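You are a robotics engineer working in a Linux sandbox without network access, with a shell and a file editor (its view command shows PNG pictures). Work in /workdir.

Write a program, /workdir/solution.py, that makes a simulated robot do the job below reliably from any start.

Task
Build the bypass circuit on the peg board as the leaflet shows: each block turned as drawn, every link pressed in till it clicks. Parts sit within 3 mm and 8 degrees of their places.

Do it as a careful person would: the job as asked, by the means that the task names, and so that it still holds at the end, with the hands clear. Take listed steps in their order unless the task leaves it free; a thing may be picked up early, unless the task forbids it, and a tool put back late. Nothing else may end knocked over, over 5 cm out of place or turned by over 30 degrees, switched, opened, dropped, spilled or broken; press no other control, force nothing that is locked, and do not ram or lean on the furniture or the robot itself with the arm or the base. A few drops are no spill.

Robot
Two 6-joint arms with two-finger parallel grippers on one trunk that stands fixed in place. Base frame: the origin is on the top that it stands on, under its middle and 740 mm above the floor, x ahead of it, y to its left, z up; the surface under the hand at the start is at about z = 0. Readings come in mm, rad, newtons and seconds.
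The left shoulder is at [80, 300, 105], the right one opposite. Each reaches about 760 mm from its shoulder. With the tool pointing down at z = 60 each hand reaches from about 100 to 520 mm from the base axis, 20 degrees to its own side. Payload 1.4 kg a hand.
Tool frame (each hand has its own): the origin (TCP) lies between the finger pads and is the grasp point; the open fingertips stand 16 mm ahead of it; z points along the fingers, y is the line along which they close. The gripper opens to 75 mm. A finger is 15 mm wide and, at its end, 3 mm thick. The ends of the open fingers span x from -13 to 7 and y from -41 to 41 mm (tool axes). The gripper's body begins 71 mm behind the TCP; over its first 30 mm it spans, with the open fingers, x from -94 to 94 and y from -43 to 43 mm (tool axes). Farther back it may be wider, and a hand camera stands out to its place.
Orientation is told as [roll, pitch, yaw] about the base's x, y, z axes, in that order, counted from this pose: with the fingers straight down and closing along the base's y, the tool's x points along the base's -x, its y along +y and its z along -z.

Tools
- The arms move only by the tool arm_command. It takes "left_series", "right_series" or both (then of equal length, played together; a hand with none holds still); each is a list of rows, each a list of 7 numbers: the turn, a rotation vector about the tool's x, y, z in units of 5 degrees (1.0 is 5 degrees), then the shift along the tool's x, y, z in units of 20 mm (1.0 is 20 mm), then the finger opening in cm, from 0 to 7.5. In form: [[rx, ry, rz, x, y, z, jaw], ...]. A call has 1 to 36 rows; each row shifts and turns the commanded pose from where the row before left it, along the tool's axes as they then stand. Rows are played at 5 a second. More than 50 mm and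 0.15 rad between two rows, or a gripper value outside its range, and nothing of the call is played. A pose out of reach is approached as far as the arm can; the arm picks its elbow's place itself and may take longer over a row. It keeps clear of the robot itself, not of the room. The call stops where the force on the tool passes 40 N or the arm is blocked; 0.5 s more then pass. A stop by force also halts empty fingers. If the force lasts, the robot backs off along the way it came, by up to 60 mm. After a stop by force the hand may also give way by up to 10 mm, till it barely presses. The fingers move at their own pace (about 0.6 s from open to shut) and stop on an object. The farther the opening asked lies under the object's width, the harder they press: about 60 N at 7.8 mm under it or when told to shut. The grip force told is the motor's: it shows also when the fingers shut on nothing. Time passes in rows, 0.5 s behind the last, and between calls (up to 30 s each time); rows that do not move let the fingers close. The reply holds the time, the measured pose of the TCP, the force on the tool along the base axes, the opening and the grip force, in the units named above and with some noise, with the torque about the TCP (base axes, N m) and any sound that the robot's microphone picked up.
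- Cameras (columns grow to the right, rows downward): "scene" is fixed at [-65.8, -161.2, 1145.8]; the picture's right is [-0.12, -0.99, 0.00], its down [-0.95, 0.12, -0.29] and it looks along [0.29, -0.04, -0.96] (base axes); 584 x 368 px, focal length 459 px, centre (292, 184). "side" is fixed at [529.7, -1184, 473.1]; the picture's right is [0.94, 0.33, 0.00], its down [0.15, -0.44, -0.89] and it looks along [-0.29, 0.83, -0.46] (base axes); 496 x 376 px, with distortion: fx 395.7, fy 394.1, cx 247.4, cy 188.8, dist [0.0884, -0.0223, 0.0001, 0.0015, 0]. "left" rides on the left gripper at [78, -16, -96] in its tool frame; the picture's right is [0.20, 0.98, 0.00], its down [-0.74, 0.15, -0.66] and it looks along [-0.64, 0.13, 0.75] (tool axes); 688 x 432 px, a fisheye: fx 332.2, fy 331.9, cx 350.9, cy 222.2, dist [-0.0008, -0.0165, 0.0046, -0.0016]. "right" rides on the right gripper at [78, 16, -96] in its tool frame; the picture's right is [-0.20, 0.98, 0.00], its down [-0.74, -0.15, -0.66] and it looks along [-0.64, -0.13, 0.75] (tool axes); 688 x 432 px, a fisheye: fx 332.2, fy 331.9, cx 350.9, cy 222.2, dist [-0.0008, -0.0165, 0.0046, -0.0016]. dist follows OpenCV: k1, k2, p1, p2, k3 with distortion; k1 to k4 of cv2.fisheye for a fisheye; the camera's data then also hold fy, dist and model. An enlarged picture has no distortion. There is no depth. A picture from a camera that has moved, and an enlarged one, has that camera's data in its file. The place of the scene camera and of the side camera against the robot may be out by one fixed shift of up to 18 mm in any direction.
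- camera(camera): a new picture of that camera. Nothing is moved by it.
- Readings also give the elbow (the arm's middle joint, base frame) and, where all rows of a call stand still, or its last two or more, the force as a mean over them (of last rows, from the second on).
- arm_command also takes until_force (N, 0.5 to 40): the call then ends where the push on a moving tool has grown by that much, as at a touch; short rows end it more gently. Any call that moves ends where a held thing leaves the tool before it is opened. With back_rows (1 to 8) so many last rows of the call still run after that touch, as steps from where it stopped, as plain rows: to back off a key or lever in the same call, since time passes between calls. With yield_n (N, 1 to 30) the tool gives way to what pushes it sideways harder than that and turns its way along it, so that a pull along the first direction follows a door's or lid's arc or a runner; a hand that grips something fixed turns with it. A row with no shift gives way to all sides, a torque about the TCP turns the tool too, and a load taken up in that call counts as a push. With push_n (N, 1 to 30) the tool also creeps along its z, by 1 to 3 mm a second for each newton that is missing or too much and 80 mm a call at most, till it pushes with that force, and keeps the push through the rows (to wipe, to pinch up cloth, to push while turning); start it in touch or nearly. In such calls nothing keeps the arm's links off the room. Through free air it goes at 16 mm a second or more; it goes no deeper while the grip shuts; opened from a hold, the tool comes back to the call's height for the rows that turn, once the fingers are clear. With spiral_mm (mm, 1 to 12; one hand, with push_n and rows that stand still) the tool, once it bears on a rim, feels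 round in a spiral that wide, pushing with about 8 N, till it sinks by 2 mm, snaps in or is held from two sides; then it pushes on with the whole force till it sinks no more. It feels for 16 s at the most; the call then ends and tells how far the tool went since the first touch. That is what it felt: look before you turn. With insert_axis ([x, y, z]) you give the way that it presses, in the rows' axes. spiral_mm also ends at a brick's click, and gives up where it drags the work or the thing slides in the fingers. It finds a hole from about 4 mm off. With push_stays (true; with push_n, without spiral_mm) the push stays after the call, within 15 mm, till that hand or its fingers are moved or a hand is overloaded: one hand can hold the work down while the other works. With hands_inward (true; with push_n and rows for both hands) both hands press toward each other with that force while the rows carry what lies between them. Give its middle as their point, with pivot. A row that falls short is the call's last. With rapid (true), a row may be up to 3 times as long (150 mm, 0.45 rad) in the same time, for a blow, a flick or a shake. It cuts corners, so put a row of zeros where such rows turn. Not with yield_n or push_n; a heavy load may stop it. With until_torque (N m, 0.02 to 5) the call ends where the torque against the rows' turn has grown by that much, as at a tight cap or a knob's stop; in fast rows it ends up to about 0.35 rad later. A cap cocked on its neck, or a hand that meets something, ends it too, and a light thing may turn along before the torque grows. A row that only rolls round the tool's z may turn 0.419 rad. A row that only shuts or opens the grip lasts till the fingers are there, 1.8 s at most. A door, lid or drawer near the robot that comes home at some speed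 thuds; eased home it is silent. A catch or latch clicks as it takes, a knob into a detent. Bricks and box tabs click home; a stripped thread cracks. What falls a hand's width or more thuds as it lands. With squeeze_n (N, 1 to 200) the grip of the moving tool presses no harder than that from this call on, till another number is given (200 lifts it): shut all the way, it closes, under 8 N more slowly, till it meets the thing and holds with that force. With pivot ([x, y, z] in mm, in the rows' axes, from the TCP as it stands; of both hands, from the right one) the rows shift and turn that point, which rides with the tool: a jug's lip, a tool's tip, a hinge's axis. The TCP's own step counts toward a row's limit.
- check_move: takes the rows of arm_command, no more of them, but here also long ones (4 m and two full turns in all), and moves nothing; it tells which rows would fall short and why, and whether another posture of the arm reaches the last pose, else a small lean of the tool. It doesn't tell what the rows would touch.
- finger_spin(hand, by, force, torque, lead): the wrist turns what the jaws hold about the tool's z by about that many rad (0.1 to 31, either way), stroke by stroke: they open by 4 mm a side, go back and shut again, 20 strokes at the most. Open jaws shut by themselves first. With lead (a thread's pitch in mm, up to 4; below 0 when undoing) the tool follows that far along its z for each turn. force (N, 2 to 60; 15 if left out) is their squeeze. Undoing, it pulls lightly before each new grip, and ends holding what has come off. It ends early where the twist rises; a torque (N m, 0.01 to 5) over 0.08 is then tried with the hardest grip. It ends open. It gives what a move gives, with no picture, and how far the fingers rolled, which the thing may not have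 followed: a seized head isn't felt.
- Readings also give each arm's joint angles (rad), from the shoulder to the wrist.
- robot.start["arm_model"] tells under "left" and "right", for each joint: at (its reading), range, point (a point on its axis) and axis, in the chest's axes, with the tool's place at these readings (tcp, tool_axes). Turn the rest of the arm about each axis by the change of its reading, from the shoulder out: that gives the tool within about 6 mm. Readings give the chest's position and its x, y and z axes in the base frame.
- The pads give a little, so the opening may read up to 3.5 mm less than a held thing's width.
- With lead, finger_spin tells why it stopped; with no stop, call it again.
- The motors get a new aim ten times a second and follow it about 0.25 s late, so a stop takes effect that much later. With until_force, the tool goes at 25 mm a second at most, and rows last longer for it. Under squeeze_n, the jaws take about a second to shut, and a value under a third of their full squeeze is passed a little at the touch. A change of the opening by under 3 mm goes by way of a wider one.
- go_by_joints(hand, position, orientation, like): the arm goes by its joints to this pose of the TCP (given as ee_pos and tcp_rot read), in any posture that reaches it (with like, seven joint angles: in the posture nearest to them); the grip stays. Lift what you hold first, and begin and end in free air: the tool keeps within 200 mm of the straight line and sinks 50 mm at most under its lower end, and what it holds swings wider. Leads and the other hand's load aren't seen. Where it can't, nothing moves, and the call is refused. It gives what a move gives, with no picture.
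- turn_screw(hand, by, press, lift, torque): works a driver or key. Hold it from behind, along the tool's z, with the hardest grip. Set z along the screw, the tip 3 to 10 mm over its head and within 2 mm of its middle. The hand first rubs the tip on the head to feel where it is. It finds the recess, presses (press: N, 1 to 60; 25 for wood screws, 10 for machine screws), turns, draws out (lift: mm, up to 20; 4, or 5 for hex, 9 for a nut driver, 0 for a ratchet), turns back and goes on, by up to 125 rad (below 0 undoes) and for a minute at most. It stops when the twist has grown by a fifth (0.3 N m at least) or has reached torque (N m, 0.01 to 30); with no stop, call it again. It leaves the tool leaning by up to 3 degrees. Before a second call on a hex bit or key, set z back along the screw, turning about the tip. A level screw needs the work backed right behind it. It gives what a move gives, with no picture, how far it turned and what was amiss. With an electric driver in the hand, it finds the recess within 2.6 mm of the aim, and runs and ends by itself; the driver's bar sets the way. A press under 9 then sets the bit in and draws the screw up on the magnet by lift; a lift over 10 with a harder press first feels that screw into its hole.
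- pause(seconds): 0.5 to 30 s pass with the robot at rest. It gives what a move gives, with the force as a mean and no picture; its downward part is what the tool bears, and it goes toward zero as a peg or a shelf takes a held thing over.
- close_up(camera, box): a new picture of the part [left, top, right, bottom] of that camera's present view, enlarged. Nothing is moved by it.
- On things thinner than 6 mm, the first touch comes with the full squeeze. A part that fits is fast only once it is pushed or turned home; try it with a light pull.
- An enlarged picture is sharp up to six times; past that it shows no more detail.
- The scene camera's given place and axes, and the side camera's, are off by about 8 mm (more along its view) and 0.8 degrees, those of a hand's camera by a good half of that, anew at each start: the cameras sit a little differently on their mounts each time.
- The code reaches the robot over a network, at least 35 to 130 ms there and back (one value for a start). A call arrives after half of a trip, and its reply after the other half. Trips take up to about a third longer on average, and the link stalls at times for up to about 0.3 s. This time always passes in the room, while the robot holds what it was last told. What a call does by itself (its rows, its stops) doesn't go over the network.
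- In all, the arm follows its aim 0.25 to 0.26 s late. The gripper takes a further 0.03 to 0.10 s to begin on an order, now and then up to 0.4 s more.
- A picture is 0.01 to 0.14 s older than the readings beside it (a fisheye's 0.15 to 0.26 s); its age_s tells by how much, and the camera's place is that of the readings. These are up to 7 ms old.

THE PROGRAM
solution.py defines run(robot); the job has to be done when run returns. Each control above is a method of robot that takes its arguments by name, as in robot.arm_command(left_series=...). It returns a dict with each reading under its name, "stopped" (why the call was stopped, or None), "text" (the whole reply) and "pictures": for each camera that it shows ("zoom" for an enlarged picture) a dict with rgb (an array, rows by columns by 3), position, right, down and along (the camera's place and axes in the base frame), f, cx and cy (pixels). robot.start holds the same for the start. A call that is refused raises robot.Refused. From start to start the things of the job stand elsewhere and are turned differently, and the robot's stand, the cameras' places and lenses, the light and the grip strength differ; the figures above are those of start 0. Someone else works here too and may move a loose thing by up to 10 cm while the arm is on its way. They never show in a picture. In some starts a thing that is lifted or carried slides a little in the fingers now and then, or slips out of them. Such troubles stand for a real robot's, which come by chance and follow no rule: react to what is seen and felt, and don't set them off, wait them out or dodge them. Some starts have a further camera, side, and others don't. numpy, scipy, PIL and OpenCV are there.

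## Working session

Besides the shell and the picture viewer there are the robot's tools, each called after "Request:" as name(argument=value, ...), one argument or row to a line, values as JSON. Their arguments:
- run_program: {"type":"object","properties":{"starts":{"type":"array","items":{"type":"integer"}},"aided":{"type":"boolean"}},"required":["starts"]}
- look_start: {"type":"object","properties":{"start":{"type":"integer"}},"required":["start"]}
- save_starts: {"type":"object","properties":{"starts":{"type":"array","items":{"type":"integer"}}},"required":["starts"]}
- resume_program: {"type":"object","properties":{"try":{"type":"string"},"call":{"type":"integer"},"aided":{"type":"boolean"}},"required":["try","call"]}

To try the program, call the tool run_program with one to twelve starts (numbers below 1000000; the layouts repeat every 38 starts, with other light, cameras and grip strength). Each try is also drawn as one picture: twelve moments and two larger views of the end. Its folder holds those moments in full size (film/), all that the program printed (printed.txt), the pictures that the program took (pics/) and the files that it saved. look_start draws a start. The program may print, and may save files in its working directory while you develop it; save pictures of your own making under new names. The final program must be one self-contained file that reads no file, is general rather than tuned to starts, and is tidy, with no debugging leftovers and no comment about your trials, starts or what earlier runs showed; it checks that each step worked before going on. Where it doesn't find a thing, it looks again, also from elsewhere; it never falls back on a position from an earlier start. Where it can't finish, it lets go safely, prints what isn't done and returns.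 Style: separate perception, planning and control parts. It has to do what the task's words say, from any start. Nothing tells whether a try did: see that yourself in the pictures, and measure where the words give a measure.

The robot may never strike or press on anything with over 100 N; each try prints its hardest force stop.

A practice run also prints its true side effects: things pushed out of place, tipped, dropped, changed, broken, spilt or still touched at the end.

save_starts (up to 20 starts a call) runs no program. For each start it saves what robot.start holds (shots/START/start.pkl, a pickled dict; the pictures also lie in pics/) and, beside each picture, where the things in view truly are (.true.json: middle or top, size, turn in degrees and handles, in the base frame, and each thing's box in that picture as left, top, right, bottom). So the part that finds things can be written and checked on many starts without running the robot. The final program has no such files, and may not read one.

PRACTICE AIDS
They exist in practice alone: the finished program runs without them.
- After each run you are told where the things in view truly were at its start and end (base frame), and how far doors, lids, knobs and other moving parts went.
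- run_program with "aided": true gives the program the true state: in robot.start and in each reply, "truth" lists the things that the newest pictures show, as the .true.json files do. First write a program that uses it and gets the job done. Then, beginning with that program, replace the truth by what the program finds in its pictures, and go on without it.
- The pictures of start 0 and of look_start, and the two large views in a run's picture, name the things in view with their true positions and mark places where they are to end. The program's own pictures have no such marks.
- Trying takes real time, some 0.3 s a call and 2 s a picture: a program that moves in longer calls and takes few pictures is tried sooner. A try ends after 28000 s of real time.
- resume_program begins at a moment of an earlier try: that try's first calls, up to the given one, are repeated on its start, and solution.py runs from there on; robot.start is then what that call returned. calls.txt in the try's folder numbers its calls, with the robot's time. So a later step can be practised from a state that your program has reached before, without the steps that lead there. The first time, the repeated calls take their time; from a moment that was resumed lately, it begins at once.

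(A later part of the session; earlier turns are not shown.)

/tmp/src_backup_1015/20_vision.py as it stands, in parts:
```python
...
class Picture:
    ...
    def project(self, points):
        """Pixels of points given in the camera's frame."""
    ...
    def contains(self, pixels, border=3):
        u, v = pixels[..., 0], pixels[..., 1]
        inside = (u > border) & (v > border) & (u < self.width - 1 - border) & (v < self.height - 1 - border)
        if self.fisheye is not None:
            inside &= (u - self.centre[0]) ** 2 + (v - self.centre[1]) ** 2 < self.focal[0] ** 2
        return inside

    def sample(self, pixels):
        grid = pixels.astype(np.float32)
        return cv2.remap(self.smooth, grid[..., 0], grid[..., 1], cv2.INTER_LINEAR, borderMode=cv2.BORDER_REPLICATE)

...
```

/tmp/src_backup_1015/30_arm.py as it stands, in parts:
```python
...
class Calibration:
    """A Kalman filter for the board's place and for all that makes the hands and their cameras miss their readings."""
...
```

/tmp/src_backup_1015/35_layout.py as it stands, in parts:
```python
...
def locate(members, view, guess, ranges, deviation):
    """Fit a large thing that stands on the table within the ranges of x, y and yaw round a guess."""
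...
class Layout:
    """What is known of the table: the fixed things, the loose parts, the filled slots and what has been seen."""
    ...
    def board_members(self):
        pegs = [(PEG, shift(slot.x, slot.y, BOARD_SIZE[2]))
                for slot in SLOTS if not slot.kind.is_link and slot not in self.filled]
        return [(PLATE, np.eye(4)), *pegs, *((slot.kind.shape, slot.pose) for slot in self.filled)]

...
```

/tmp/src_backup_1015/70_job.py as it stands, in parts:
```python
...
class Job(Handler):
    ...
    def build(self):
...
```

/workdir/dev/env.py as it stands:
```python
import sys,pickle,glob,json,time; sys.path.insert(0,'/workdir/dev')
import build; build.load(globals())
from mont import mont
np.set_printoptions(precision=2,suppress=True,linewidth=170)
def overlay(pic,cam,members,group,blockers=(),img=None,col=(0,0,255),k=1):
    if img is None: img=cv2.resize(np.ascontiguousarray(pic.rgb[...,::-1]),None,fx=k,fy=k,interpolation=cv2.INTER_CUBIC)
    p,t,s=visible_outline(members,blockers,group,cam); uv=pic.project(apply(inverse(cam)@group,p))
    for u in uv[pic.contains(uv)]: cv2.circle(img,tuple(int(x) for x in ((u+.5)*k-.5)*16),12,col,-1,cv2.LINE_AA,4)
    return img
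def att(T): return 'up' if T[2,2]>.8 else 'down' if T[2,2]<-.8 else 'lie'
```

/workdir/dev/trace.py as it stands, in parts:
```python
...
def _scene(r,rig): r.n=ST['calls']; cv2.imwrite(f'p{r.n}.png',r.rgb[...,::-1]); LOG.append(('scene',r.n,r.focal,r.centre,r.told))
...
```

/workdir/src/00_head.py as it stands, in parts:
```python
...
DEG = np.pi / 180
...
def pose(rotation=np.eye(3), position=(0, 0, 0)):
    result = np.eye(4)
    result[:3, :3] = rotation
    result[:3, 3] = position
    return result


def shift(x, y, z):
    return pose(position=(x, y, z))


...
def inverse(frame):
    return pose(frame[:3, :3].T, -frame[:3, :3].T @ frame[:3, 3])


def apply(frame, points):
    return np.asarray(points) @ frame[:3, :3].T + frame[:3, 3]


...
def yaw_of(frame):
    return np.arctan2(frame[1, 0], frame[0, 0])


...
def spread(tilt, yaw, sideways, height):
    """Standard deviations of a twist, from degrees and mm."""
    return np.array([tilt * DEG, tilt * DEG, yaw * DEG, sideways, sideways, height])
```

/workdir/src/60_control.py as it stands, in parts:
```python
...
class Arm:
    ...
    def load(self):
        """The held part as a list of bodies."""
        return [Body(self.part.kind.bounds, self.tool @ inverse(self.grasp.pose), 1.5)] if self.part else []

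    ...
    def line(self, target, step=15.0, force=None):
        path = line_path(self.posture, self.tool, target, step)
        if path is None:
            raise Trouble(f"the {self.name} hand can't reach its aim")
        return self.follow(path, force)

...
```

View /tmp/ends.png

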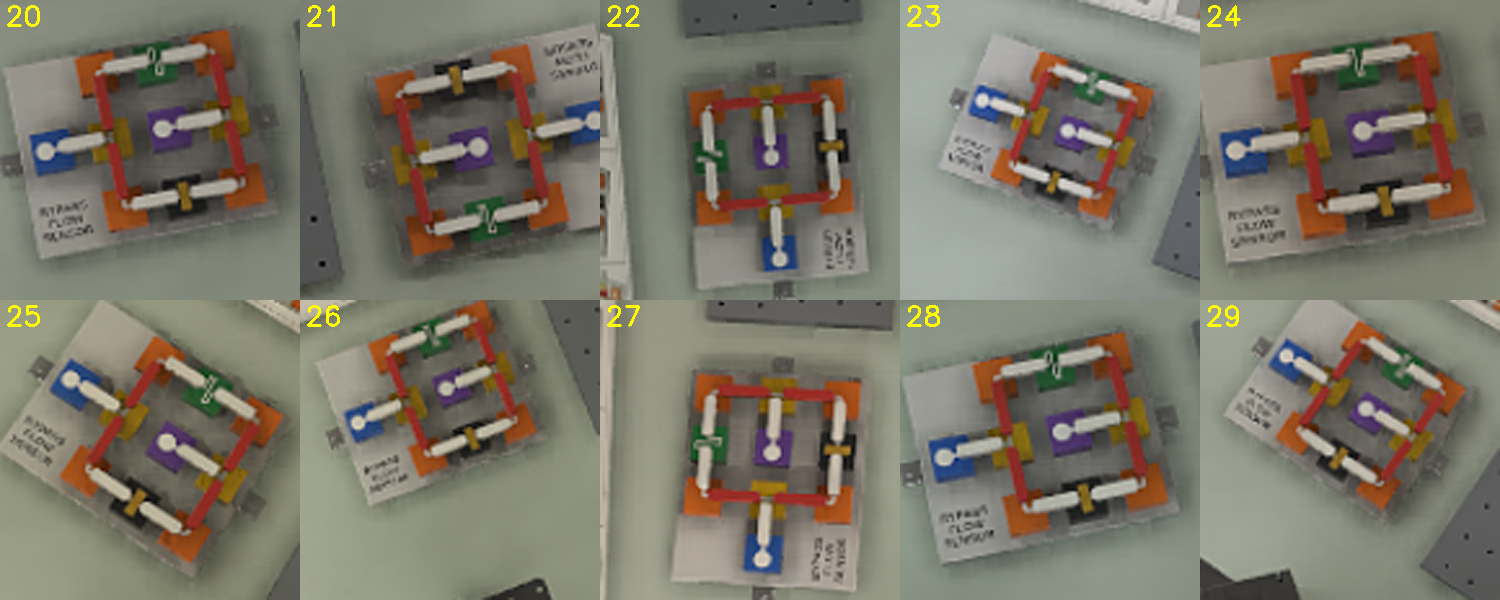

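Request:
run_program(
  starts=[30,31,32,33,34,35,36,37],
)

```text
start 30: the program ran to its end; ended at 1414 s after 857 calls; force stops 0; side effects: none; picture: runs/032_start30/film.png
truly, at the start (base frame, mm): inlet block middle [551.0, 153.0, 9.0], turned -96.0 degrees; outlet block middle [347.0, 118.0, 9.0], turned -44.0 degrees; tee block middle [435.0, 48.0, 9.0], turned -4.0 degrees; tee block middle [154.0, 202.0, 9.0], turned 158.0 degrees; coil block middle [368.0, 38.0, 9.0], turned 72.0 degrees; sensor block middle [548.0, 242.0, 9.0], turned 132.0 degrees; elbow block middle [177.0, -172.0, 9.0], turned -18.0 degrees; elbow block middle [217.0, 1.0, 9.0], turned -179.0 degrees; elbow block middle [337.0, 248.0, 9.0], turned -119.0 degrees; elbow block middle [177.0, 100.0, 9.0], turned -180.0 degrees; short link middle [581.0, -453.0, 9.0], turned -125.0 degrees; short link middle [477.0, -337.0, 9.0], turned -49.0 degrees; short link middle [167.0, -242.0, 9.0], turned 126.0 degrees; short link middle [514.0, -547.0, 9.0], turned -3.0 degrees; short link middle [153.0, -386.0, 9.0], turned 24.0 degrees; short link middle [232.0, -547.0, 9.0], turned 26.0 degrees
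truly, at the end (base frame, mm): inlet block middle [360.0, -60.0, 21.0], turned -90.0 degrees; outlet block middle [360.0, -180.0, 21.0], turned -90.0 degrees; tee block middle [360.0, -240.0, 21.0], turned -90.0 degrees; tee block middle [360.0, -120.0, 21.0], turned -91.0 degrees; coil block middle [432.0, -180.0, 21.0], turned 90.0 degrees; sensor block middle [288.0, -180.0, 21.0], turned 90.0 degrees; elbow block middle [288.0, -120.0, 21.0], turned -90.0 degrees; elbow block middle [432.0, -120.0, 21.0], turned 180.0 degrees; elbow block middle [288.0, -240.0, 21.0], turned 0.0 degrees; elbow block middle [432.0, -240.0, 21.0], turned 90.0 degrees; short link middle [432.0, -210.0, 32.0], turned -90.0 degrees; short link middle [360.0, -90.0, 32.0], turned 90.0 degrees; short link middle [288.0, -210.0, 32.0], turned -90.0 degrees; short link middle [432.0, -150.0, 32.0], turned 89.0 degrees; short link middle [288.0, -150.0, 32.0], turned 90.0 degrees; short link middle [360.0, -210.0, 32.0], turned 90.0 degrees
Trouble: the elbow block isn't where it was.
The circuit is built.

start 31: the program ran to its end; ended at 1263 s after 868 calls; force stops 0; side effects: none; picture: runs/032_start31/film.png
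truly, at the start (base frame, mm): inlet block middle [158.0, 63.0, 9.0], turned 137.0 degrees; outlet block middle [458.0, -122.0, 9.0], turned 91.0 degrees; tee block middle [626.0, -94.0, 9.0], turned -109.0 degrees; tee block middle [175.0, -291.0, 9.0], turned 120.0 degrees; coil block middle [200.0, -208.0, 9.0], turned -120.0 degrees; sensor block middle [337.0, 91.0, 9.0], turned 161.0 degrees; elbow block middle [449.0, 66.0, 9.0], turned -151.0 degrees; elbow block middle [120.0, -170.0, 9.0], turned 148.0 degrees; elbow block middle [363.0, -161.0, 9.0], turned 146.0 degrees; elbow block middle [496.0, 2.0, 9.0], turned 93.0 degrees; short link middle [46.0, -499.0, 9.0], turned -11.0 degrees; short link middle [526.0, -720.0, 9.0], turned 122.0 degrees; short link middle [189.0, -496.0, 9.0], turned -104.0 degrees; short link middle [477.0, -614.0, 9.0], turned 79.0 degrees; short link middle [355.0, -783.0, 9.0], turned -133.0 degrees; short link middle [464.0, -795.0, 9.0], turned 128.0 degrees
truly, at the end (base frame, mm): inlet block middle [360.0, -260.0, 21.0], turned -90.0 degrees; outlet block middle [360.0, -380.0, 21.0], turned -90.0 degrees; tee block middle [360.0, -440.0, 21.0], turned -90.0 degrees; tee block middle [360.0, -320.0, 21.0], turned -90.0 degrees; coil block middle [432.0, -380.0, 21.0], turned -89.0 degrees; sensor block middle [288.0, -380.0, 21.0], turned 90.0 degrees; elbow block middle [432.0, -320.0, 21.0], turned 179.0 degrees; elbow block middle [288.0, -320.0, 21.0], turned -91.0 degrees; elbow block middle [432.0, -440.0, 21.0], turned 91.0 degrees; elbow block middle [288.0, -440.0, 21.0], turned 0.0 degrees; short link middle [360.0, -410.0, 32.0], turned -90.0 degrees; short link middle [432.0, -410.0, 32.0], turned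 90.0 degrees; short link middle [288.0, -410.0, 32.0], turned -90.0 degrees; short link middle [288.0, -350.0, 32.0], turned -90.0 degrees; short link middle [360.0, -290.0, 32.0], turned -90.0 degrees; short link middle [432.0, -350.0, 32.0], turned 89.0 degrees
The circuit is built.

start 32: the program ran to its end; ended at 1821 s after 1113 calls; force stops 0; side effects: none; picture: runs/032_start32/film.png
truly, at the start (base frame, mm): inlet block middle [463.0, 582.0, 9.0], turned -63.0 degrees; outlet block middle [364.0, 572.0, 9.0], turned -7.0 degrees; tee block middle [355.0, 469.0, 9.0], turned 122.0 degrees; tee block middle [265.0, 424.0, 9.0], turned -177.0 degrees; coil block middle [479.0, 495.0, 9.0], turned -99.0 degrees; sensor block middle [141.0, 587.0, 9.0], turned -113.0 degrees; elbow block middle [183.0, 370.0, 9.0], turned 155.0 degrees; elbow block middle [501.0, 689.0, 9.0], turned 54.0 degrees; elbow block middle [39.0, 487.0, 9.0], turned 48.0 degrees; elbow block middle [180.0, 493.0, 9.0], turned -179.0 degrees; short link middle [58.0, 115.0, 9.0], turned -31.0 degrees; short link middle [464.0, -195.0, 9.0], turned 171.0 degrees; short link middle [238.0, 137.0, 6.0], turned 58.0 degrees; short link middle [330.0, -133.0, 6.0], turned 25.0 degrees; short link middle [375.0, 94.0, 9.0], turned -153.0 degrees; short link middle [132.0, 245.0, 9.0], turned 92.0 degrees
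truly, at the end (base frame, mm): inlet block middle [360.0, 340.0, 21.0], turned -90.0 degrees; outlet block middle [360.0, 220.0, 21.0], turned -90.0 degrees; tee block middle [360.0, 160.0, 21.0], turned -90.0 degrees; tee block middle [360.0, 280.0, 21.0], turned -90.0 degrees; coil block middle [432.0, 220.0, 21.0], turned -90.0 degrees; sensor block middle [288.0, 220.0, 21.0], turned 90.0 degrees; elbow block middle [432.0, 160.0, 21.0], turned 90.0 degrees; elbow block middle [288.0, 160.0, 21.0], turned 0.0 degrees; elbow block middle [288.0, 280.0, 21.0], turned -90.0 degrees; elbow block middle [432.0, 280.0, 21.0], turned 180.0 degrees; short link middle [360.0, 190.0, 32.0], turned -90.0 degrees; short link middle [432.0, 250.0, 32.0], turned -90.0 degrees; short link middle [288.0, 190.0, 32.0], turned 90.0 degrees; short link middle [432.0, 190.0, 32.0], turned -90.0 degrees; short link middle [288.0, 250.0, 32.0], turned -90.0 degrees; short link middle [360.0, 310.0, 32.0], turned -90.0 degrees
Trouble: the elbow block slipped in the left hand.
Trouble: the elbow block slipped in the left hand.
The circuit is built.

start 33: the program ran to its end; ended at 1917 s after 1235 calls; force stops 20, the hardest at 47 N; side effects: none; picture: runs/032_start33/film.png
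truly, at the start (base frame, mm): inlet block middle [341.0, -41.0, 9.0], turned -145.0 degrees; outlet block middle [47.0, 93.0, 9.0], turned -14.0 degrees; tee block middle [208.0, -91.0, 9.0], turned 121.0 degrees; tee block middle [173.0, -186.0, 9.0], turned 71.0 degrees; coil block middle [273.0, -22.0, 9.0], turned -133.0 degrees; sensor block middle [310.0, 171.0, 9.0], turned 133.0 degrees; elbow block middle [0.0, -152.0, 9.0], turned 167.0 degrees; elbow block middle [95.0, 18.0, 9.0], turned -66.0 degrees; elbow block middle [210.0, 32.0, 9.0], turned 116.0 degrees; elbow block middle [259.0, 114.0, 9.0], turned 178.0 degrees; short link middle [328.0, -296.0, 9.0], turned -172.0 degrees; short link middle [365.0, -424.0, 9.0], turned 39.0 degrees; short link middle [457.0, -482.0, 9.0], turned 21.0 degrees; short link middle [600.0, -237.0, 11.0], turned 140.0 degrees; short link middle [412.0, -383.0, 9.0], turned 117.0 degrees; short link middle [343.0, -369.0, 9.0], turned -169.0 degrees
truly, at the end (base frame, mm): inlet block middle [368.0, -142.0, 21.0], turned -46.0 degrees; outlet block middle [453.0, -227.0, 21.0], turned -46.0 degrees; tee block middle [495.0, -269.0, 21.0], turned -45.0 degrees; tee block middle [410.0, -184.0, 21.0], turned -45.0 degrees; coil block middle [503.0, -176.0, 21.0], turned 135.0 degrees; sensor block middle [402.0, -277.0, 21.0], turned -45.0 degrees; elbow block middle [360.0, -235.0, 21.0], turned -45.0 degrees; elbow block middle [545.0, -218.0, 21.0], turned 135.0 degrees; elbow block middle [445.0, -320.0, 21.0], turned 45.0 degrees; elbow block middle [461.0, -133.0, 21.0], turned -136.0 degrees; short link middle [423.0, -298.0, 32.0], turned 135.0 degrees; short link middle [389.0, -163.0, 32.0], turned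 -45.0 degrees; short link middle [474.0, -247.0, 32.0], turned -45.0 degrees; short link middle [482.0, -154.0, 32.0], turned -45.0 degrees; short link middle [299.0, -291.0, 9.0], turned 0.0 degrees; short link middle [380.0, -256.0, 32.0], turned 135.0 degrees
he force on the tool passed its limit at 47 N (the readings are from after the stop); the commanded pose is now the measured one.
Trouble: the left arm was stopped: stopped in row 22 (left hand): the force on the tool passed its limit at 40 N (the readings are from after the stop); the commanded pose is now the measured one.
Trouble: the left arm was stopped: stopped in row 21 (left hand): the force on the tool passed its limit at 40 N (the readings are from after the stop); the commanded pose is now the measured one.
Trouble: the left arm was stopped: stopped in row 21 (left hand): the force on the tool passed its limit at 40 N (the readings are from after the stop); the commanded pose is now the measured one.
Trouble: the left arm was stopped: stopped in row 21 (left hand): the force on the tool passed its limit at 40 N (the readings are from after the stop); the commanded pose is now the measured one.
Trouble: the left arm was stopped: stopped in row 21 (left hand): the force on the tool passed its limit at 40 N (the readings are from after the stop); the commanded pose is now the measured one.
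Trouble: the left arm was stopped: stopped in row 22 (left hand): the force on the tool passed its limit at 40 N (the readings are from after the stop); the commanded pose is now the measured one.
Trouble: the left arm was stopped: stopped in row 21 (left hand): the force on the tool passed its limit at 40 N (the readings are from after the stop); the commanded pose is now the measured one.
Trouble: the left arm was stopped: stopped in row 21 (left hand): the force on the tool passed its limit at 40 N (the readings are from after the stop); the commanded pose is now the measured one.
Trouble: the left arm was stopped: stopped in row 22 (left hand): the force on the tool passed its limit at 40 N (the readings are from after the stop); the commanded pose is now the measured one.
Trouble: the left arm was stopped: stopped in row 21 (left hand): the force on the tool passed its limit at 40 N (the readings are from after the stop); the commanded pose is now the measured one.
Trouble: the left arm was stopped: stopped in row 21 (left hand): the force on the tool passed its limit at 40 N (the readings are from after the stop); the commanded pose is now the measured one.
Trouble: the long link isn't where it was.
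Not done: long link at (36, -90) on the board; long link at (-36, 30) on the board; long link at (-36, -90) on the board; short link at (72, -60) on the board.

start 34: the program ran to its end; ended at 1785 s after 1032 calls; force stops 0; side effects: none; picture: runs/032_start34/film.png
truly, at the start (base frame, mm): inlet block middle [207.0, 373.0, 9.0], turned -57.0 degrees; outlet block middle [298.0, 424.0, 9.0], turned -85.0 degrees; tee block middle [273.0, 496.0, 9.0], turned -177.0 degrees; tee block middle [258.0, 636.0, 9.0], turned 17.0 degrees; coil block middle [169.0, 526.0, 9.0], turned -133.0 degrees; sensor block middle [337.0, 561.0, 9.0], turned 143.0 degrees; elbow block middle [592.0, 499.0, 9.0], turned -129.0 degrees; elbow block middle [171.0, 452.0, 9.0], turned -135.0 degrees; elbow block middle [465.0, 467.0, 9.0], turned 179.0 degrees; elbow block middle [147.0, 642.0, 9.0], turned -23.0 degrees; short link middle [82.0, -2.0, 9.0], turned -112.0 degrees; short link middle [301.0, 87.0, 6.0], turned -151.0 degrees; short link middle [505.0, 39.0, 9.0], turned 8.0 degrees; short link middle [187.0, 126.0, 9.0], turned 164.0 degrees; short link middle [517.0, -126.0, 9.0], turned -10.0 degrees; short link middle [181.0, 195.0, 9.0], turned 178.0 degrees
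truly, at the end (base frame, mm): inlet block middle [360.0, 340.0, 21.0], turned -91.0 degrees; outlet block middle [360.0, 220.0, 21.0], turned -90.0 degrees; tee block middle [360.0, 160.0, 21.0], turned -90.0 degrees; tee block middle [360.0, 280.0, 21.0], turned -89.0 degrees; coil block middle [432.0, 220.0, 21.0], turned 90.0 degrees; sensor block middle [288.0, 220.0, 21.0], turned 90.0 degrees; elbow block middle [288.0, 160.0, 21.0], turned -1.0 degrees; elbow block middle [432.0, 280.0, 21.0], turned 179.0 degrees; elbow block middle [432.0, 160.0, 21.0], turned 90.0 degrees; elbow block middle [288.0, 280.0, 21.0], turned -90.0 degrees; short link middle [432.0, 250.0, 32.0], turned -90.0 degrees; short link middle [360.0, 310.0, 32.0], turned 90.0 degrees; short link middle [360.0, 190.0, 32.0], turned -89.0 degrees; short link middle [288.0, 250.0, 32.0], turned 90.0 degrees; short link middle [432.0, 190.0, 32.0], turned -90.0 degrees; short link middle [288.0, 190.0, 32.0], turned 90.0 degrees
Trouble: the sensor block isn't where it was.
Trouble: the short link slipped in the left hand.
The circuit is built.

start 35: the program ran to its end; ended at 1519 s after 943 calls; force stops 0; side effects: none; picture: runs/032_start35/film.png
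truly, at the start (base frame, mm): inlet block middle [142.0, 211.0, 9.0], turned 121.0 degrees; outlet block middle [503.0, 215.0, 9.0], turned -11.0 degrees; tee block middle [501.0, 103.0, 9.0], turned 59.0 degrees; tee block middle [451.0, 292.0, 9.0], turned 116.0 degrees; coil block middle [575.0, 295.0, 9.0], turned 127.0 degrees; sensor block middle [311.0, 180.0, 9.0], turned -23.0 degrees; elbow block middle [177.0, 33.0, 9.0], turned 107.0 degrees; elbow block middle [177.0, 306.0, 9.0], turned 168.0 degrees; elbow block middle [566.0, 219.0, 9.0], turned -173.0 degrees; elbow block middle [256.0, 265.0, 9.0], turned 17.0 degrees; short link middle [486.0, -126.0, 6.0], turned -40.0 degrees; short link middle [467.0, -427.0, 9.0], turned 142.0 degrees; short link middle [160.0, -92.0, 9.0], turned 32.0 degrees; short link middle [488.0, -328.0, 9.0], turned 7.0 degrees; short link middle [240.0, -134.0, 9.0], turned -124.0 degrees; short link middle [516.0, -429.0, 9.0], turned 103.0 degrees
truly, at the end (base frame, mm): inlet block middle [360.0, 40.0, 21.0], turned -89.0 degrees; outlet block middle [360.0, -80.0, 21.0], turned -90.0 degrees; tee block middle [360.0, -140.0, 21.0], turned -90.0 degrees; tee block middle [360.0, -20.0, 21.0], turned -90.0 degrees; coil block middle [432.0, -80.0, 21.0], turned 90.0 degrees; sensor block middle [288.0, -80.0, 21.0], turned -90.0 degrees; elbow block middle [288.0, -20.0, 21.0], turned -90.0 degrees; elbow block middle [432.0, -140.0, 21.0], turned 90.0 degrees; elbow block middle [432.0, -20.0, 21.0], turned -179.0 degrees; elbow block middle [288.0, -140.0, 21.0], turned 0.0 degrees; short link middle [432.0, -110.0, 32.0], turned 90.0 degrees; short link middle [432.0, -50.0, 32.0], turned -91.0 degrees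; short link middle [288.0, -50.0, 32.0], turned 90.0 degrees; short link middle [360.0, 10.0, 32.0], turned 90.0 degrees; short link middle [360.0, -110.0, 32.0], turned -90.0 degrees; short link middle [288.0, -110.0, 32.0], turned 90.0 degrees
Trouble: the tee block isn't where it was.
The circuit is built.

start 36: the program ran to its end; ended at 1624 s after 996 calls; force stops 0; side effects: none; picture: runs/032_start36/film.png
truly, at the start (base frame, mm): inlet block middle [546.0, 555.0, 9.0], turned -73.0 degrees; outlet block middle [142.0, 590.0, 9.0], turned -54.0 degrees; tee block middle [480.0, 344.0, 9.0], turned 83.0 degrees; tee block middle [481.0, 476.0, 9.0], turned -157.0 degrees; coil block middle [267.0, 361.0, 9.0], turned -16.0 degrees; sensor block middle [389.0, 493.0, 9.0], turned 72.0 degrees; elbow block middle [119.0, 468.0, 9.0], turned -136.0 degrees; elbow block middle [184.0, 233.0, 9.0], turned -137.0 degrees; elbow block middle [285.0, 450.0, 9.0], turned 15.0 degrees; elbow block middle [374.0, 575.0, 9.0], turned 37.0 degrees; short link middle [133.0, 43.0, 9.0], turned -71.0 degrees; short link middle [558.0, -82.0, 9.0], turned -103.0 degrees; short link middle [167.0, 141.0, 9.0], turned -28.0 degrees; short link middle [305.0, 4.0, 6.0], turned 17.0 degrees; short link middle [497.0, 92.0, 9.0], turned -91.0 degrees; short link middle [393.0, 6.0, 6.0], turned -138.0 degrees
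truly, at the end (base frame, mm): inlet block middle [360.0, 240.0, 21.0], turned -90.0 degrees; outlet block middle [360.0, 120.0, 21.0], turned -91.0 degrees; tee block middle [360.0, 60.0, 21.0], turned -89.0 degrees; tee block middle [360.0, 180.0, 21.0], turned -91.0 degrees; coil block middle [432.0, 120.0, 21.0], turned -90.0 degrees; sensor block middle [288.0, 120.0, 21.0], turned 90.0 degrees; elbow block middle [432.0, 60.0, 21.0], turned 90.0 degrees; elbow block middle [432.0, 180.0, 21.0], turned 180.0 degrees; elbow block middle [288.0, 180.0, 21.0], turned -90.0 degrees; elbow block middle [288.0, 60.0, 21.0], turned 0.0 degrees; short link middle [288.0, 90.0, 32.0], turned -90.0 degrees; short link middle [432.0, 90.0, 32.0], turned -90.0 degrees; short link middle [360.0, 90.0, 32.0], turned -90.0 degrees; short link middle [432.0, 150.0, 32.0], turned -90.0 degrees; short link middle [360.0, 210.0, 32.0], turned -90.0 degrees; short link middle [288.0, 150.0, 32.0], turned 90.0 degrees
The circuit is built.

start 37: the program ran to its end; ended at 1289 s after 853 calls; force stops 0; side effects: none; picture: runs/032_start37/film.png
truly, at the start (base frame, mm): inlet block middle [204.0, 80.0, 9.0], turned 82.0 degrees; outlet block middle [310.0, 61.0, 9.0], turned 32.0 degrees; tee block middle [522.0, -144.0, 9.0], turned -83.0 degrees; tee block middle [187.0, -363.0, 9.0], turned 61.0 degrees; coil block middle [284.0, -11.0, 9.0], turned -71.0 degrees; sensor block middle [461.0, -76.0, 9.0], turned 15.0 degrees; elbow block middle [341.0, -153.0, 9.0], turned 152.0 degrees; elbow block middle [311.0, -87.0, 9.0], turned 10.0 degrees; elbow block middle [590.0, -114.0, 9.0], turned -74.0 degrees; elbow block middle [151.0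, 9.0, 9.0], turned 67.0 degrees; short link middle [263.0, -739.0, 11.0], turned 77.0 degrees; short link middle [127.0, -581.0, 9.0], turned 139.0 degrees; short link middle [215.0, -595.0, 9.0], turned 60.0 degrees; short link middle [346.0, -504.0, 6.0], turned 145.0 degrees; short link middle [162.0, -690.0, 9.0], turned -5.0 degrees; short link middle [231.0, -468.0, 9.0], turned 29.0 degrees
truly, at the end (base frame, mm): inlet block middle [360.0, -260.0, 21.0], turned -90.0 degrees; outlet block middle [360.0, -380.0, 21.0], turned -90.0 degrees; tee block middle [360.0, -320.0, 21.0], turned -90.0 degrees; tee block middle [360.0, -440.0, 21.0], turned -90.0 degrees; coil block middle [432.0, -380.0, 21.0], turned -90.0 degrees; sensor block middle [288.0, -380.0, 21.0], turned -90.0 degrees; elbow block middle [432.0, -320.0, 21.0], turned -180.0 degrees; elbow block middle [288.0, -440.0, 21.0], turned 1.0 degrees; elbow block middle [432.0, -440.0, 21.0], turned 91.0 degrees; elbow block middle [288.0, -320.0, 21.0], turned -90.0 degrees; short link middle [432.0, -350.0, 32.0], turned 90.0 degrees; short link middle [288.0, -410.0, 32.0], turned 90.0 degrees; short link middle [360.0, -410.0, 32.0], turned 90.0 degrees; short link middle [360.0, -290.0, 32.0], turned 89.0 degrees; short link middle [432.0, -410.0, 32.0], turned 90.0 degrees; short link middle [288.0, -350.0, 32.0], turned 90.0 degrees
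The circuit is built.
```

```bash
cd /workdir; cut -c1-170 runs/032_start33/printed.txt | cat -n | head -50; ls runs/032_start33/film
```

```text
     1	Trouble: the left arm was stopped: stopped in row 18 (left hand): the arm was blocked; the commanded pose is now the measured one.
     2	Trouble: the left arm was stopped: stopped in row 3 (left hand): the arm was blocked (forearm on something outside); the commanded pose is now the measured one.
     3	Trouble: the right hand didn't get the outlet block.
     4	Trouble: the right hand didn't get the outlet block.
     5	Trouble: the left arm was stopped: stopped in row 18 (left hand): the arm was blocked; the commanded pose is now the measured one.
     6	Trouble: the long link isn't where it was.
     7	Trouble: the short link isn't where it was.
     8	Trouble: the left arm was stopped: stopped in row 23 (left hand): the force on the tool passed its limit at 40 N (the readings are from after the stop); the commanded pos
     9	Trouble: the left arm was stopped: stopped in row 21 (left hand): the force on the tool passed its limit at 40 N (the readings are from after the stop); the commanded pos
    10	Trouble: the left arm was stopped: stopped in row 22 (left hand): the force on the tool passed its limit at 40 N (the readings are from after the stop); the commanded pos
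    11	Trouble: the left arm was stopped: stopped in row 22 (left hand): the force on the tool passed its limit at 41 N (the readings are from after the stop); the commanded pos
    12	Trouble: the left arm was stopped: stopped in row 21 (left hand): the force on the tool passed its limit at 40 N (the readings are from after the stop); the commanded pos
    13	Trouble: the left arm was stopped: stopped in row 21 (left hand): the force on the tool passed its limit at 40 N (the readings are from after the stop); the commanded pos
    14	Trouble: the left arm was stopped: stopped in row 21 (left hand): the force on the tool passed its limit at 40 N (the readings are from after the stop); the commanded pos
    15	Trouble: the left arm was stopped: stopped in row 22 (left hand): the force on the tool passed its limit at 43 N (the readings are from after the stop); the commanded pos
    16	Trouble: the left arm was stopped: stopped in row 21 (left hand): the force on the tool passed its limit at 47 N (the readings are from after the stop); the commanded pos
    17	Trouble: the left arm was stopped: stopped in row 22 (left hand): the force on the tool passed its limit at 40 N (the readings are from after the stop); the commanded pos
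    18	Trouble: the left arm was stopped: stopped in row 21 (left hand): the force on the tool passed its limit at 40 N (the readings are from after the stop); the commanded pos
    19	Trouble: the left arm was stopped: stopped in row 21 (left hand): the force on the tool passed its limit at 40 N (the readings are from after the stop); the commanded pos
    20	Trouble: the left arm was stopped: stopped in row 21 (left hand): the force on the tool passed its limit at 40 N (the readings are from after the stop); the commanded pos
    21	Trouble: the left arm was stopped: stopped in row 21 (left hand): the force on the tool passed its limit at 40 N (the readings are from after the stop); the commanded pos
    22	Trouble: the left arm was stopped: stopped in row 22 (left hand): the force on the tool passed its limit at 40 N (the readings are from after the stop); the commanded pos
    23	Trouble: the left arm was stopped: stopped in row 21 (left hand): the force on the tool passed its limit at 40 N (the readings are from after the stop); the commanded pos
    24	Trouble: the left arm was stopped: stopped in row 21 (left hand): the force on the tool passed its limit at 40 N (the readings are from after the stop); the commanded pos
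    25	Trouble: the left arm was stopped: stopped in row 22 (left hand): the force on the tool passed its limit at 40 N (the readings are from after the stop); the commanded pos
    26	Trouble: the left arm was stopped: stopped in row 21 (left hand): the force on the tool passed its limit at 40 N (the readings are from after the stop); the commanded pos
    27	Trouble: the left arm was stopped: stopped in row 21 (left hand): the force on the tool passed its limit at 40 N (the readings are from after the stop); the commanded pos
    28	Trouble: the long link isn't where it was.
    29	Not done: long link at (36, -90) on the board; long link at (-36, 30) on the board; long link at (-36, -90) on the board; short link at (72, -60) on the board.
00_0s.png
01_54s.png
02_144s.png
03_205s.png
04_323s.png
05_454s.png
06_694s.png
07_956s.png
08_1182s.png
09_1383s.png
10_1703s.png
11_1917s.png
```

View /workdir/runs/032_start33/film.png

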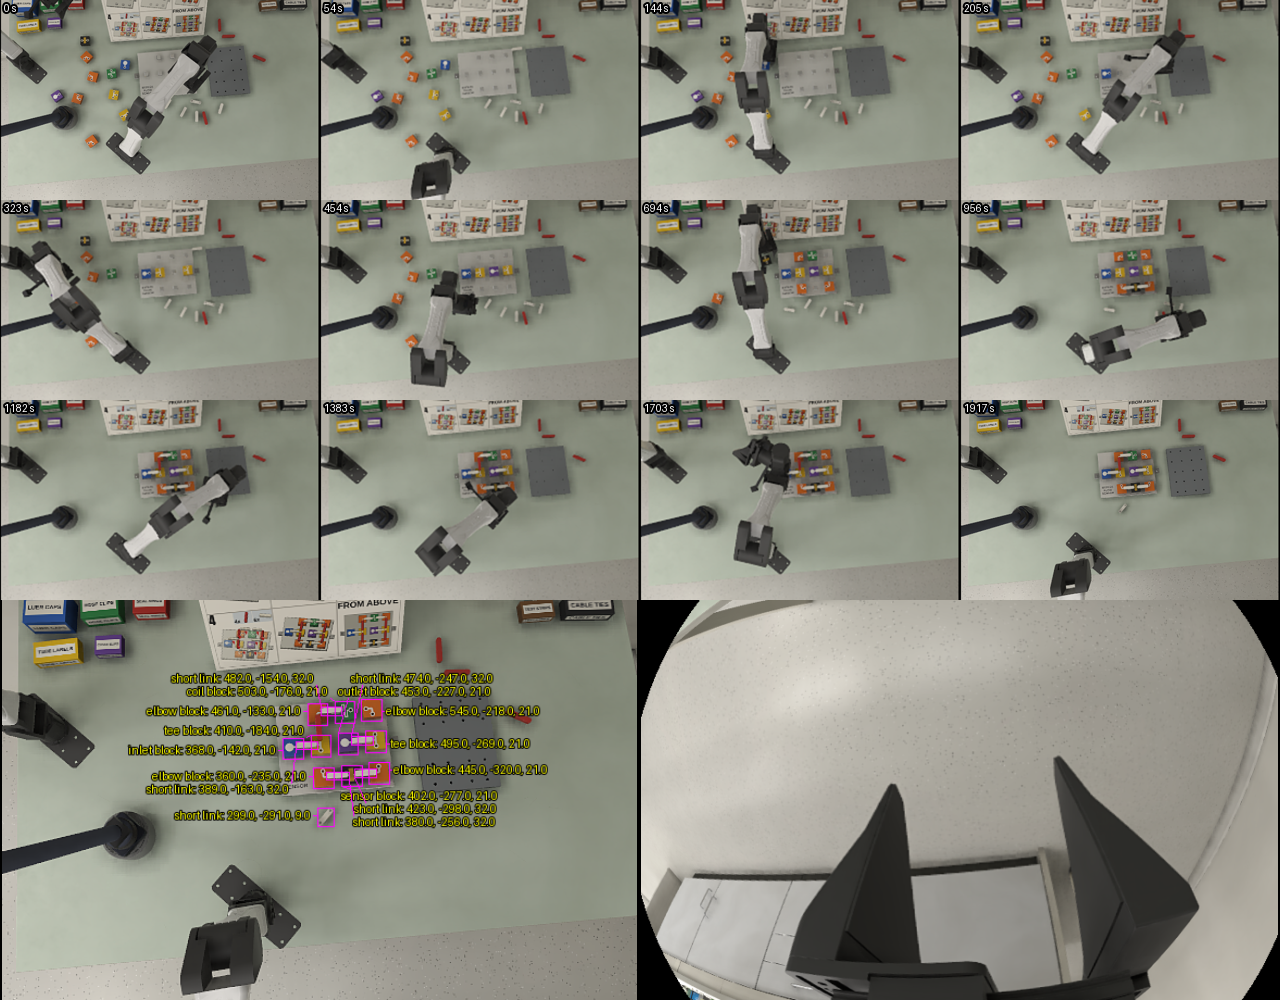

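Request:
save_starts(
  starts=[33,71],
)

```text
shots/33: start.pkl, pics/000_scene.true.json, pics/000_right.true.json, pics/000_left.true.json, pics/000_side.true.json
shots/71: start.pkl, pics/000_scene.true.json, pics/000_right.true.json, pics/000_left.true.json, pics/000_side.true.json
```

```bash
cd /workdir; ls runs/032_start33/pics | head -8; python3 - <<'EOF'
import cv2,glob,numpy as np
fs=sorted(glob.glob('/workdir/runs/032_start33/pics/000_*.png'))+sorted(glob.glob('/workdir/runs/032_start33/pics/0[12]?_scene.png'))
print(fs)
ims=[cv2.imread(f) for f in fs]
ims=[cv2.resize(i,(int(i.shape[1]*440/i.shape[0]),440)) for i in ims]
W=720
ims=[np.pad(i,((0,0),(0,max(0,W-i.shape[1])),(0,0)))[:,:W] for i in ims]
while len(ims)%2: ims.append(ims[0]*0)
cv2.imwrite('/tmp/o.png',np.vstack([np.hstack(ims[i:i+2]) for i in range(0,len(ims),2)]))
EOF
cat runs/032_start33/pics/000_scene.json
```

```text
000_left.json
000_left.png
000_right.json
000_right.png
000_scene.json
000_scene.png
000_side.json
000_side.png
['/workdir/runs/032_start33/pics/000_left.png', '/workdir/runs/032_start33/pics/000_right.png', '/workdir/runs/032_start33/pics/000_scene.png', '/workdir/runs/032_start33/pics/000_side.png', '/workdir/runs/032_start33/pics/011_scene.png']
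{"position": [179.5, -361.2, 1119.2], "right": [0.645, -0.7642, 0.0], "down": [-0.7519, -0.6347, -0.1784], "along": [0.1364, 0.1151, -0.9839], "f": 472.6, "cx": 292.0, "cy": 184.0, "age_s": 0.092}
```

View /tmp/o.png

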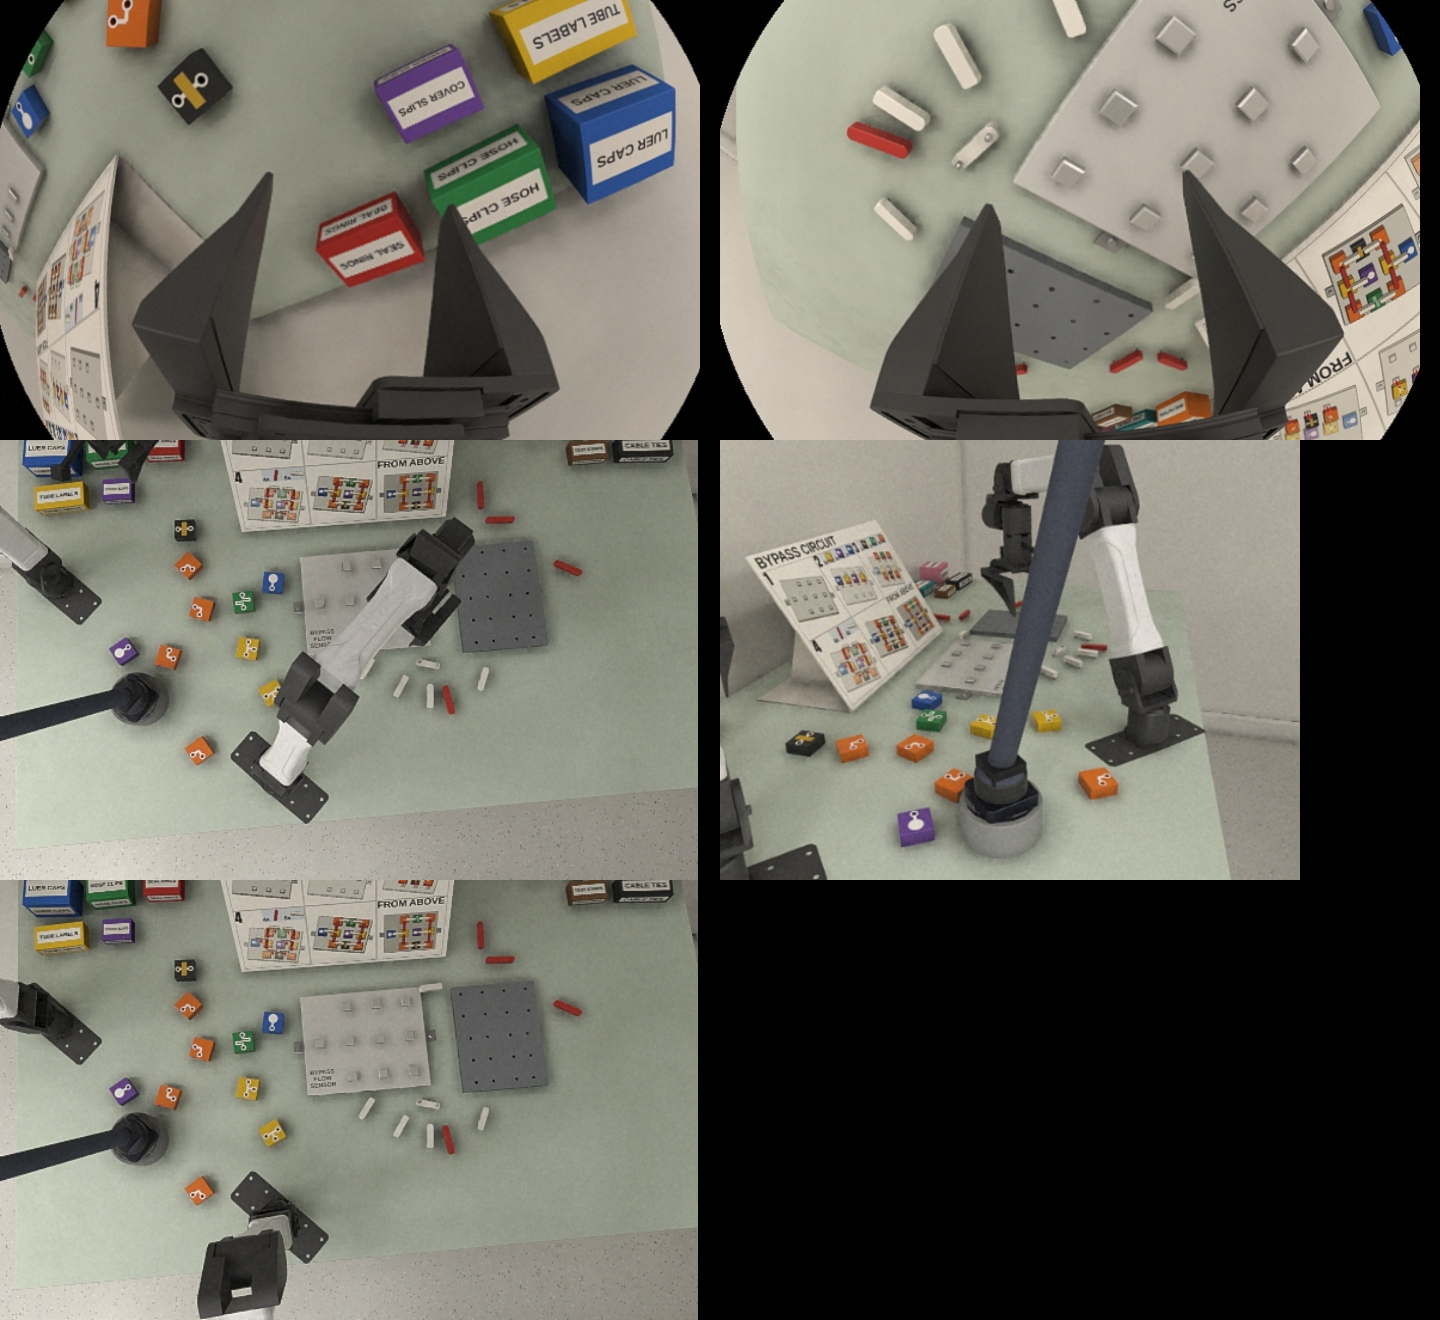

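```bash
cd /workdir/dev && export OMP_NUM_THREADS=1 && cat data.py scenes.py && cat > runscene.py <<'EOF'
import glob,json,numpy as np,cv2
def pic(f):
    d=json.load(open(f[:-4]+'.json')); d['rgb']=cv2.imread(f)[...,::-1].copy(); return d
def runscene(g,run,k=0):
    fs=sorted(glob.glob(f'/workdir/runs/{run}/pics/*.png'),key=lambda p:int(p.split('/')[-1].split('_')[0]))
    idx=[i for i,f in enumerate(fs) if f.endswith('_scene.png') and not f.split('/')[-1].startswith('000')][k]
    tiles=[]
    for f in fs[idx+1:]:
        if not f.endswith('zoom.png'): break
        tiles.append(pic(f))
    return g['stitched'](pic(fs[idx]),tiles,int(round(len(tiles)**.5)))
EOF
cat > tableortho.py <<'EOF'
import sys,build,runscene,cv2
build.load(globals())
out=[]
for run in sys.argv[1:]:
    sc=runscene.runscene(globals(),run); L=Layout(Calibration()); view=(sc,sc.told)
    for ranges in ((120,440,6),(180,520,45)):
        fit=locate(L.board_members(),view,shift(320,0,0),ranges,spread(0.8,2,10,10))
        if fit.support>0.5: break
    print(run,np.round(fit.pose[:3,3]),round(yaw_of(fit.pose)/DEG,1),round(fit.support,2))
    cam=inverse(fit.pose)@sc.told
    x,y=np.meshgrid(np.arange(560,-640,-2.5),np.arange(900,-900,-2.5),indexing='ij')
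    px=sc.project(apply(inverse(cam),np.dstack([x,y,0*x])))
    im=(sc.sample(px)*sc.contains(px)[...,None]).astype(np.uint8)[...,::-1].copy()
    for v in range(-600,560,100):
        r=int((560-v)/2.5); cv2.line(im,(0,r),(720,r),(255,255,0),1); cv2.putText(im,str(v),(2,r-2),0,0.4,(0,0,255),1)
    for v in range(-800,900,200):
        c=int((900-v)/2.5); cv2.line(im,(c,0),(c,480),(255,255,0),1); cv2.putText(im,str(v),(c+2,475),0,0.4,(0,0,255),1)
    cv2.putText(im,run,(500,14),0,0.5,(0,0,255),1); out.append(im)
cv2.imwrite('/tmp/o.png',np.vstack([np.hstack(out[i:i+2]) for i in range(0,len(out),2)]))
EOF
python3 tableortho.py 032_start33 032_start31 032_start32 031_start21
```

```text
from env import *
def tiles(n):
    t=pickle.load(open(glob.glob(f'/workdir/runs/00[567]_start{n}/tiles.pkl')[0],'rb')); return [Picture(c) for c in t]
def truth(n):
    seen={}
    for f in glob.glob(f'/workdir/shots/{n}/pics/*.true.json'):
        for t in json.load(open(f))['things']: seen[(t['name'],tuple(t['centre']))]=t
    return list(seen.values())
def start(n): return pickle.load(open(f'/workdir/shots/{n}/start.pkl','rb'))
KINDS=[INLET, OUTLET, TEE, ELBOW, COIL, SENSOR, WHITE_LINK, RED_LINK]
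NAME={k.name:k for k in KINDS}
def scene(n):
    import os
    f=f'/tmp/scene{n}.pkl'
    if not os.path.exists(f):
        t=pickle.load(open(glob.glob(f'/workdir/runs/00[567]_start{n}/tiles.pkl')[0],'rb')); c=t[0]; k=int(np.ceil(c['position'][2]/c['f']/1.1))
        H,W=c['rgb'].shape[:2]; out=cv2.resize(c['rgb'],None,fx=k,fy=k,interpolation=cv2.INTER_CUBIC)
        U,V=np.meshgrid((np.arange(W*k)+.5-c['cx']*k)/(c['f']*k),(np.arange(H*k)+.5-c['cy']*k)/(c['f']*k))
        for z in t[1:]:
            u=(U*z['f']+z['cx']-.5).astype('f4'); v=(V*z['f']+z['cy']-.5).astype('f4'); h,w=z['rgb'].shape[:2]; m=(u>0)&(u<w-1)&(v>0)&(v<h-1)
            out[m]=cv2.remap(z['rgb'],u,v,cv2.INTER_CUBIC)[m]
        pickle.dump({**c,'rgb':out,'f':c['f']*k,'cx':c['cx']*k,'cy':c['cy']*k},open(f,'wb'))
    return Picture(pickle.load(open(f,'rb')))
# scene detection against truth; also writes /tmp/lay{n}.pkl
from rl import *
big=pickle.load(open('/tmp/big2.pkl','rb'))
for n in map(int,sys.argv[1:]):
    t0=time.time(); p=scene(n); cam,B,Rk,Lf,off=big[n]; X=inverse(levelled(off)); cam=X@cam; T=truth(n); B=X@levelled(B)
    C=Calibration(); C.state[:3]=B[0,3],B[1,3],yaw_of(B); L=Layout(C); v=(p,cam)
    arms=[b for s in (1,-1) for b in arm_bodies(s,np.array([2.3*s,.1,1.6,1.44,0,0]),75)]
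    L.see_fixed_things(v,arms); t1=time.time(); seen=L.see_parts(v,arms,*WORKSPACE,3.); bad=[]; red=0; t2=time.time()
    top=TopView(v,*WORKSPACE,16.,arms+L.furniture())
    for q in seen:
        k=q.kind; c=q.centre; m=[t for t in T if t['name']==k.name and np.hypot(*(c[:2]-t['centre'][:2]))<12]
        if m:
            t=m[0]; T.remove(t); dy=wrap(yaw_of(q.pose)-t['yaw']*DEG-np.pi*(k is TEE),k.period)/DEG
            ta='up' if t['tilt']<30 else 'lie' if t['tilt']<150 else 'down'
            if abs(dy)>6 or ta!=att(q.pose): bad.append(ps(q)+f' YAW{dy:.0f} {ta}')
        elif k is RED_LINK: red+=1
        else: bad.append(ps(q))
    print(n,'%.0f+%.0fs'%(t1-t0,t2-t1),L.rack is not None,L.leaflet is not None,len(L.clutter),'red',red,'BAD',*bad,'MISS',*[(t['name'][:3],t['centre'][:2],round(float(top.share_shown(np.array(t['centre']),25)),2)) for t in T],flush=True)
    pickle.dump(dict(state=C.state,cov=C.covariance,rack=L.rack,leaflet=L.leaflet,clutter=[b.solid.corners for b in L.clutter],loose=[(q.kind.name,q.pose,3.,q.score) for q in seen],filled=[],cell_doubts=L.cell_doubts),open(f'/tmp/lay{n}.pkl','wb'))
032_start33 [ 444. -180.   18.] 45.2 0.77
032_start31 [ 369. -352.   22.] 0.5 0.75
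032_start32 [381. 245.  -4.] 0.7 0.7
031_start21 [373.  55.  16.] -0.4 0.68
```

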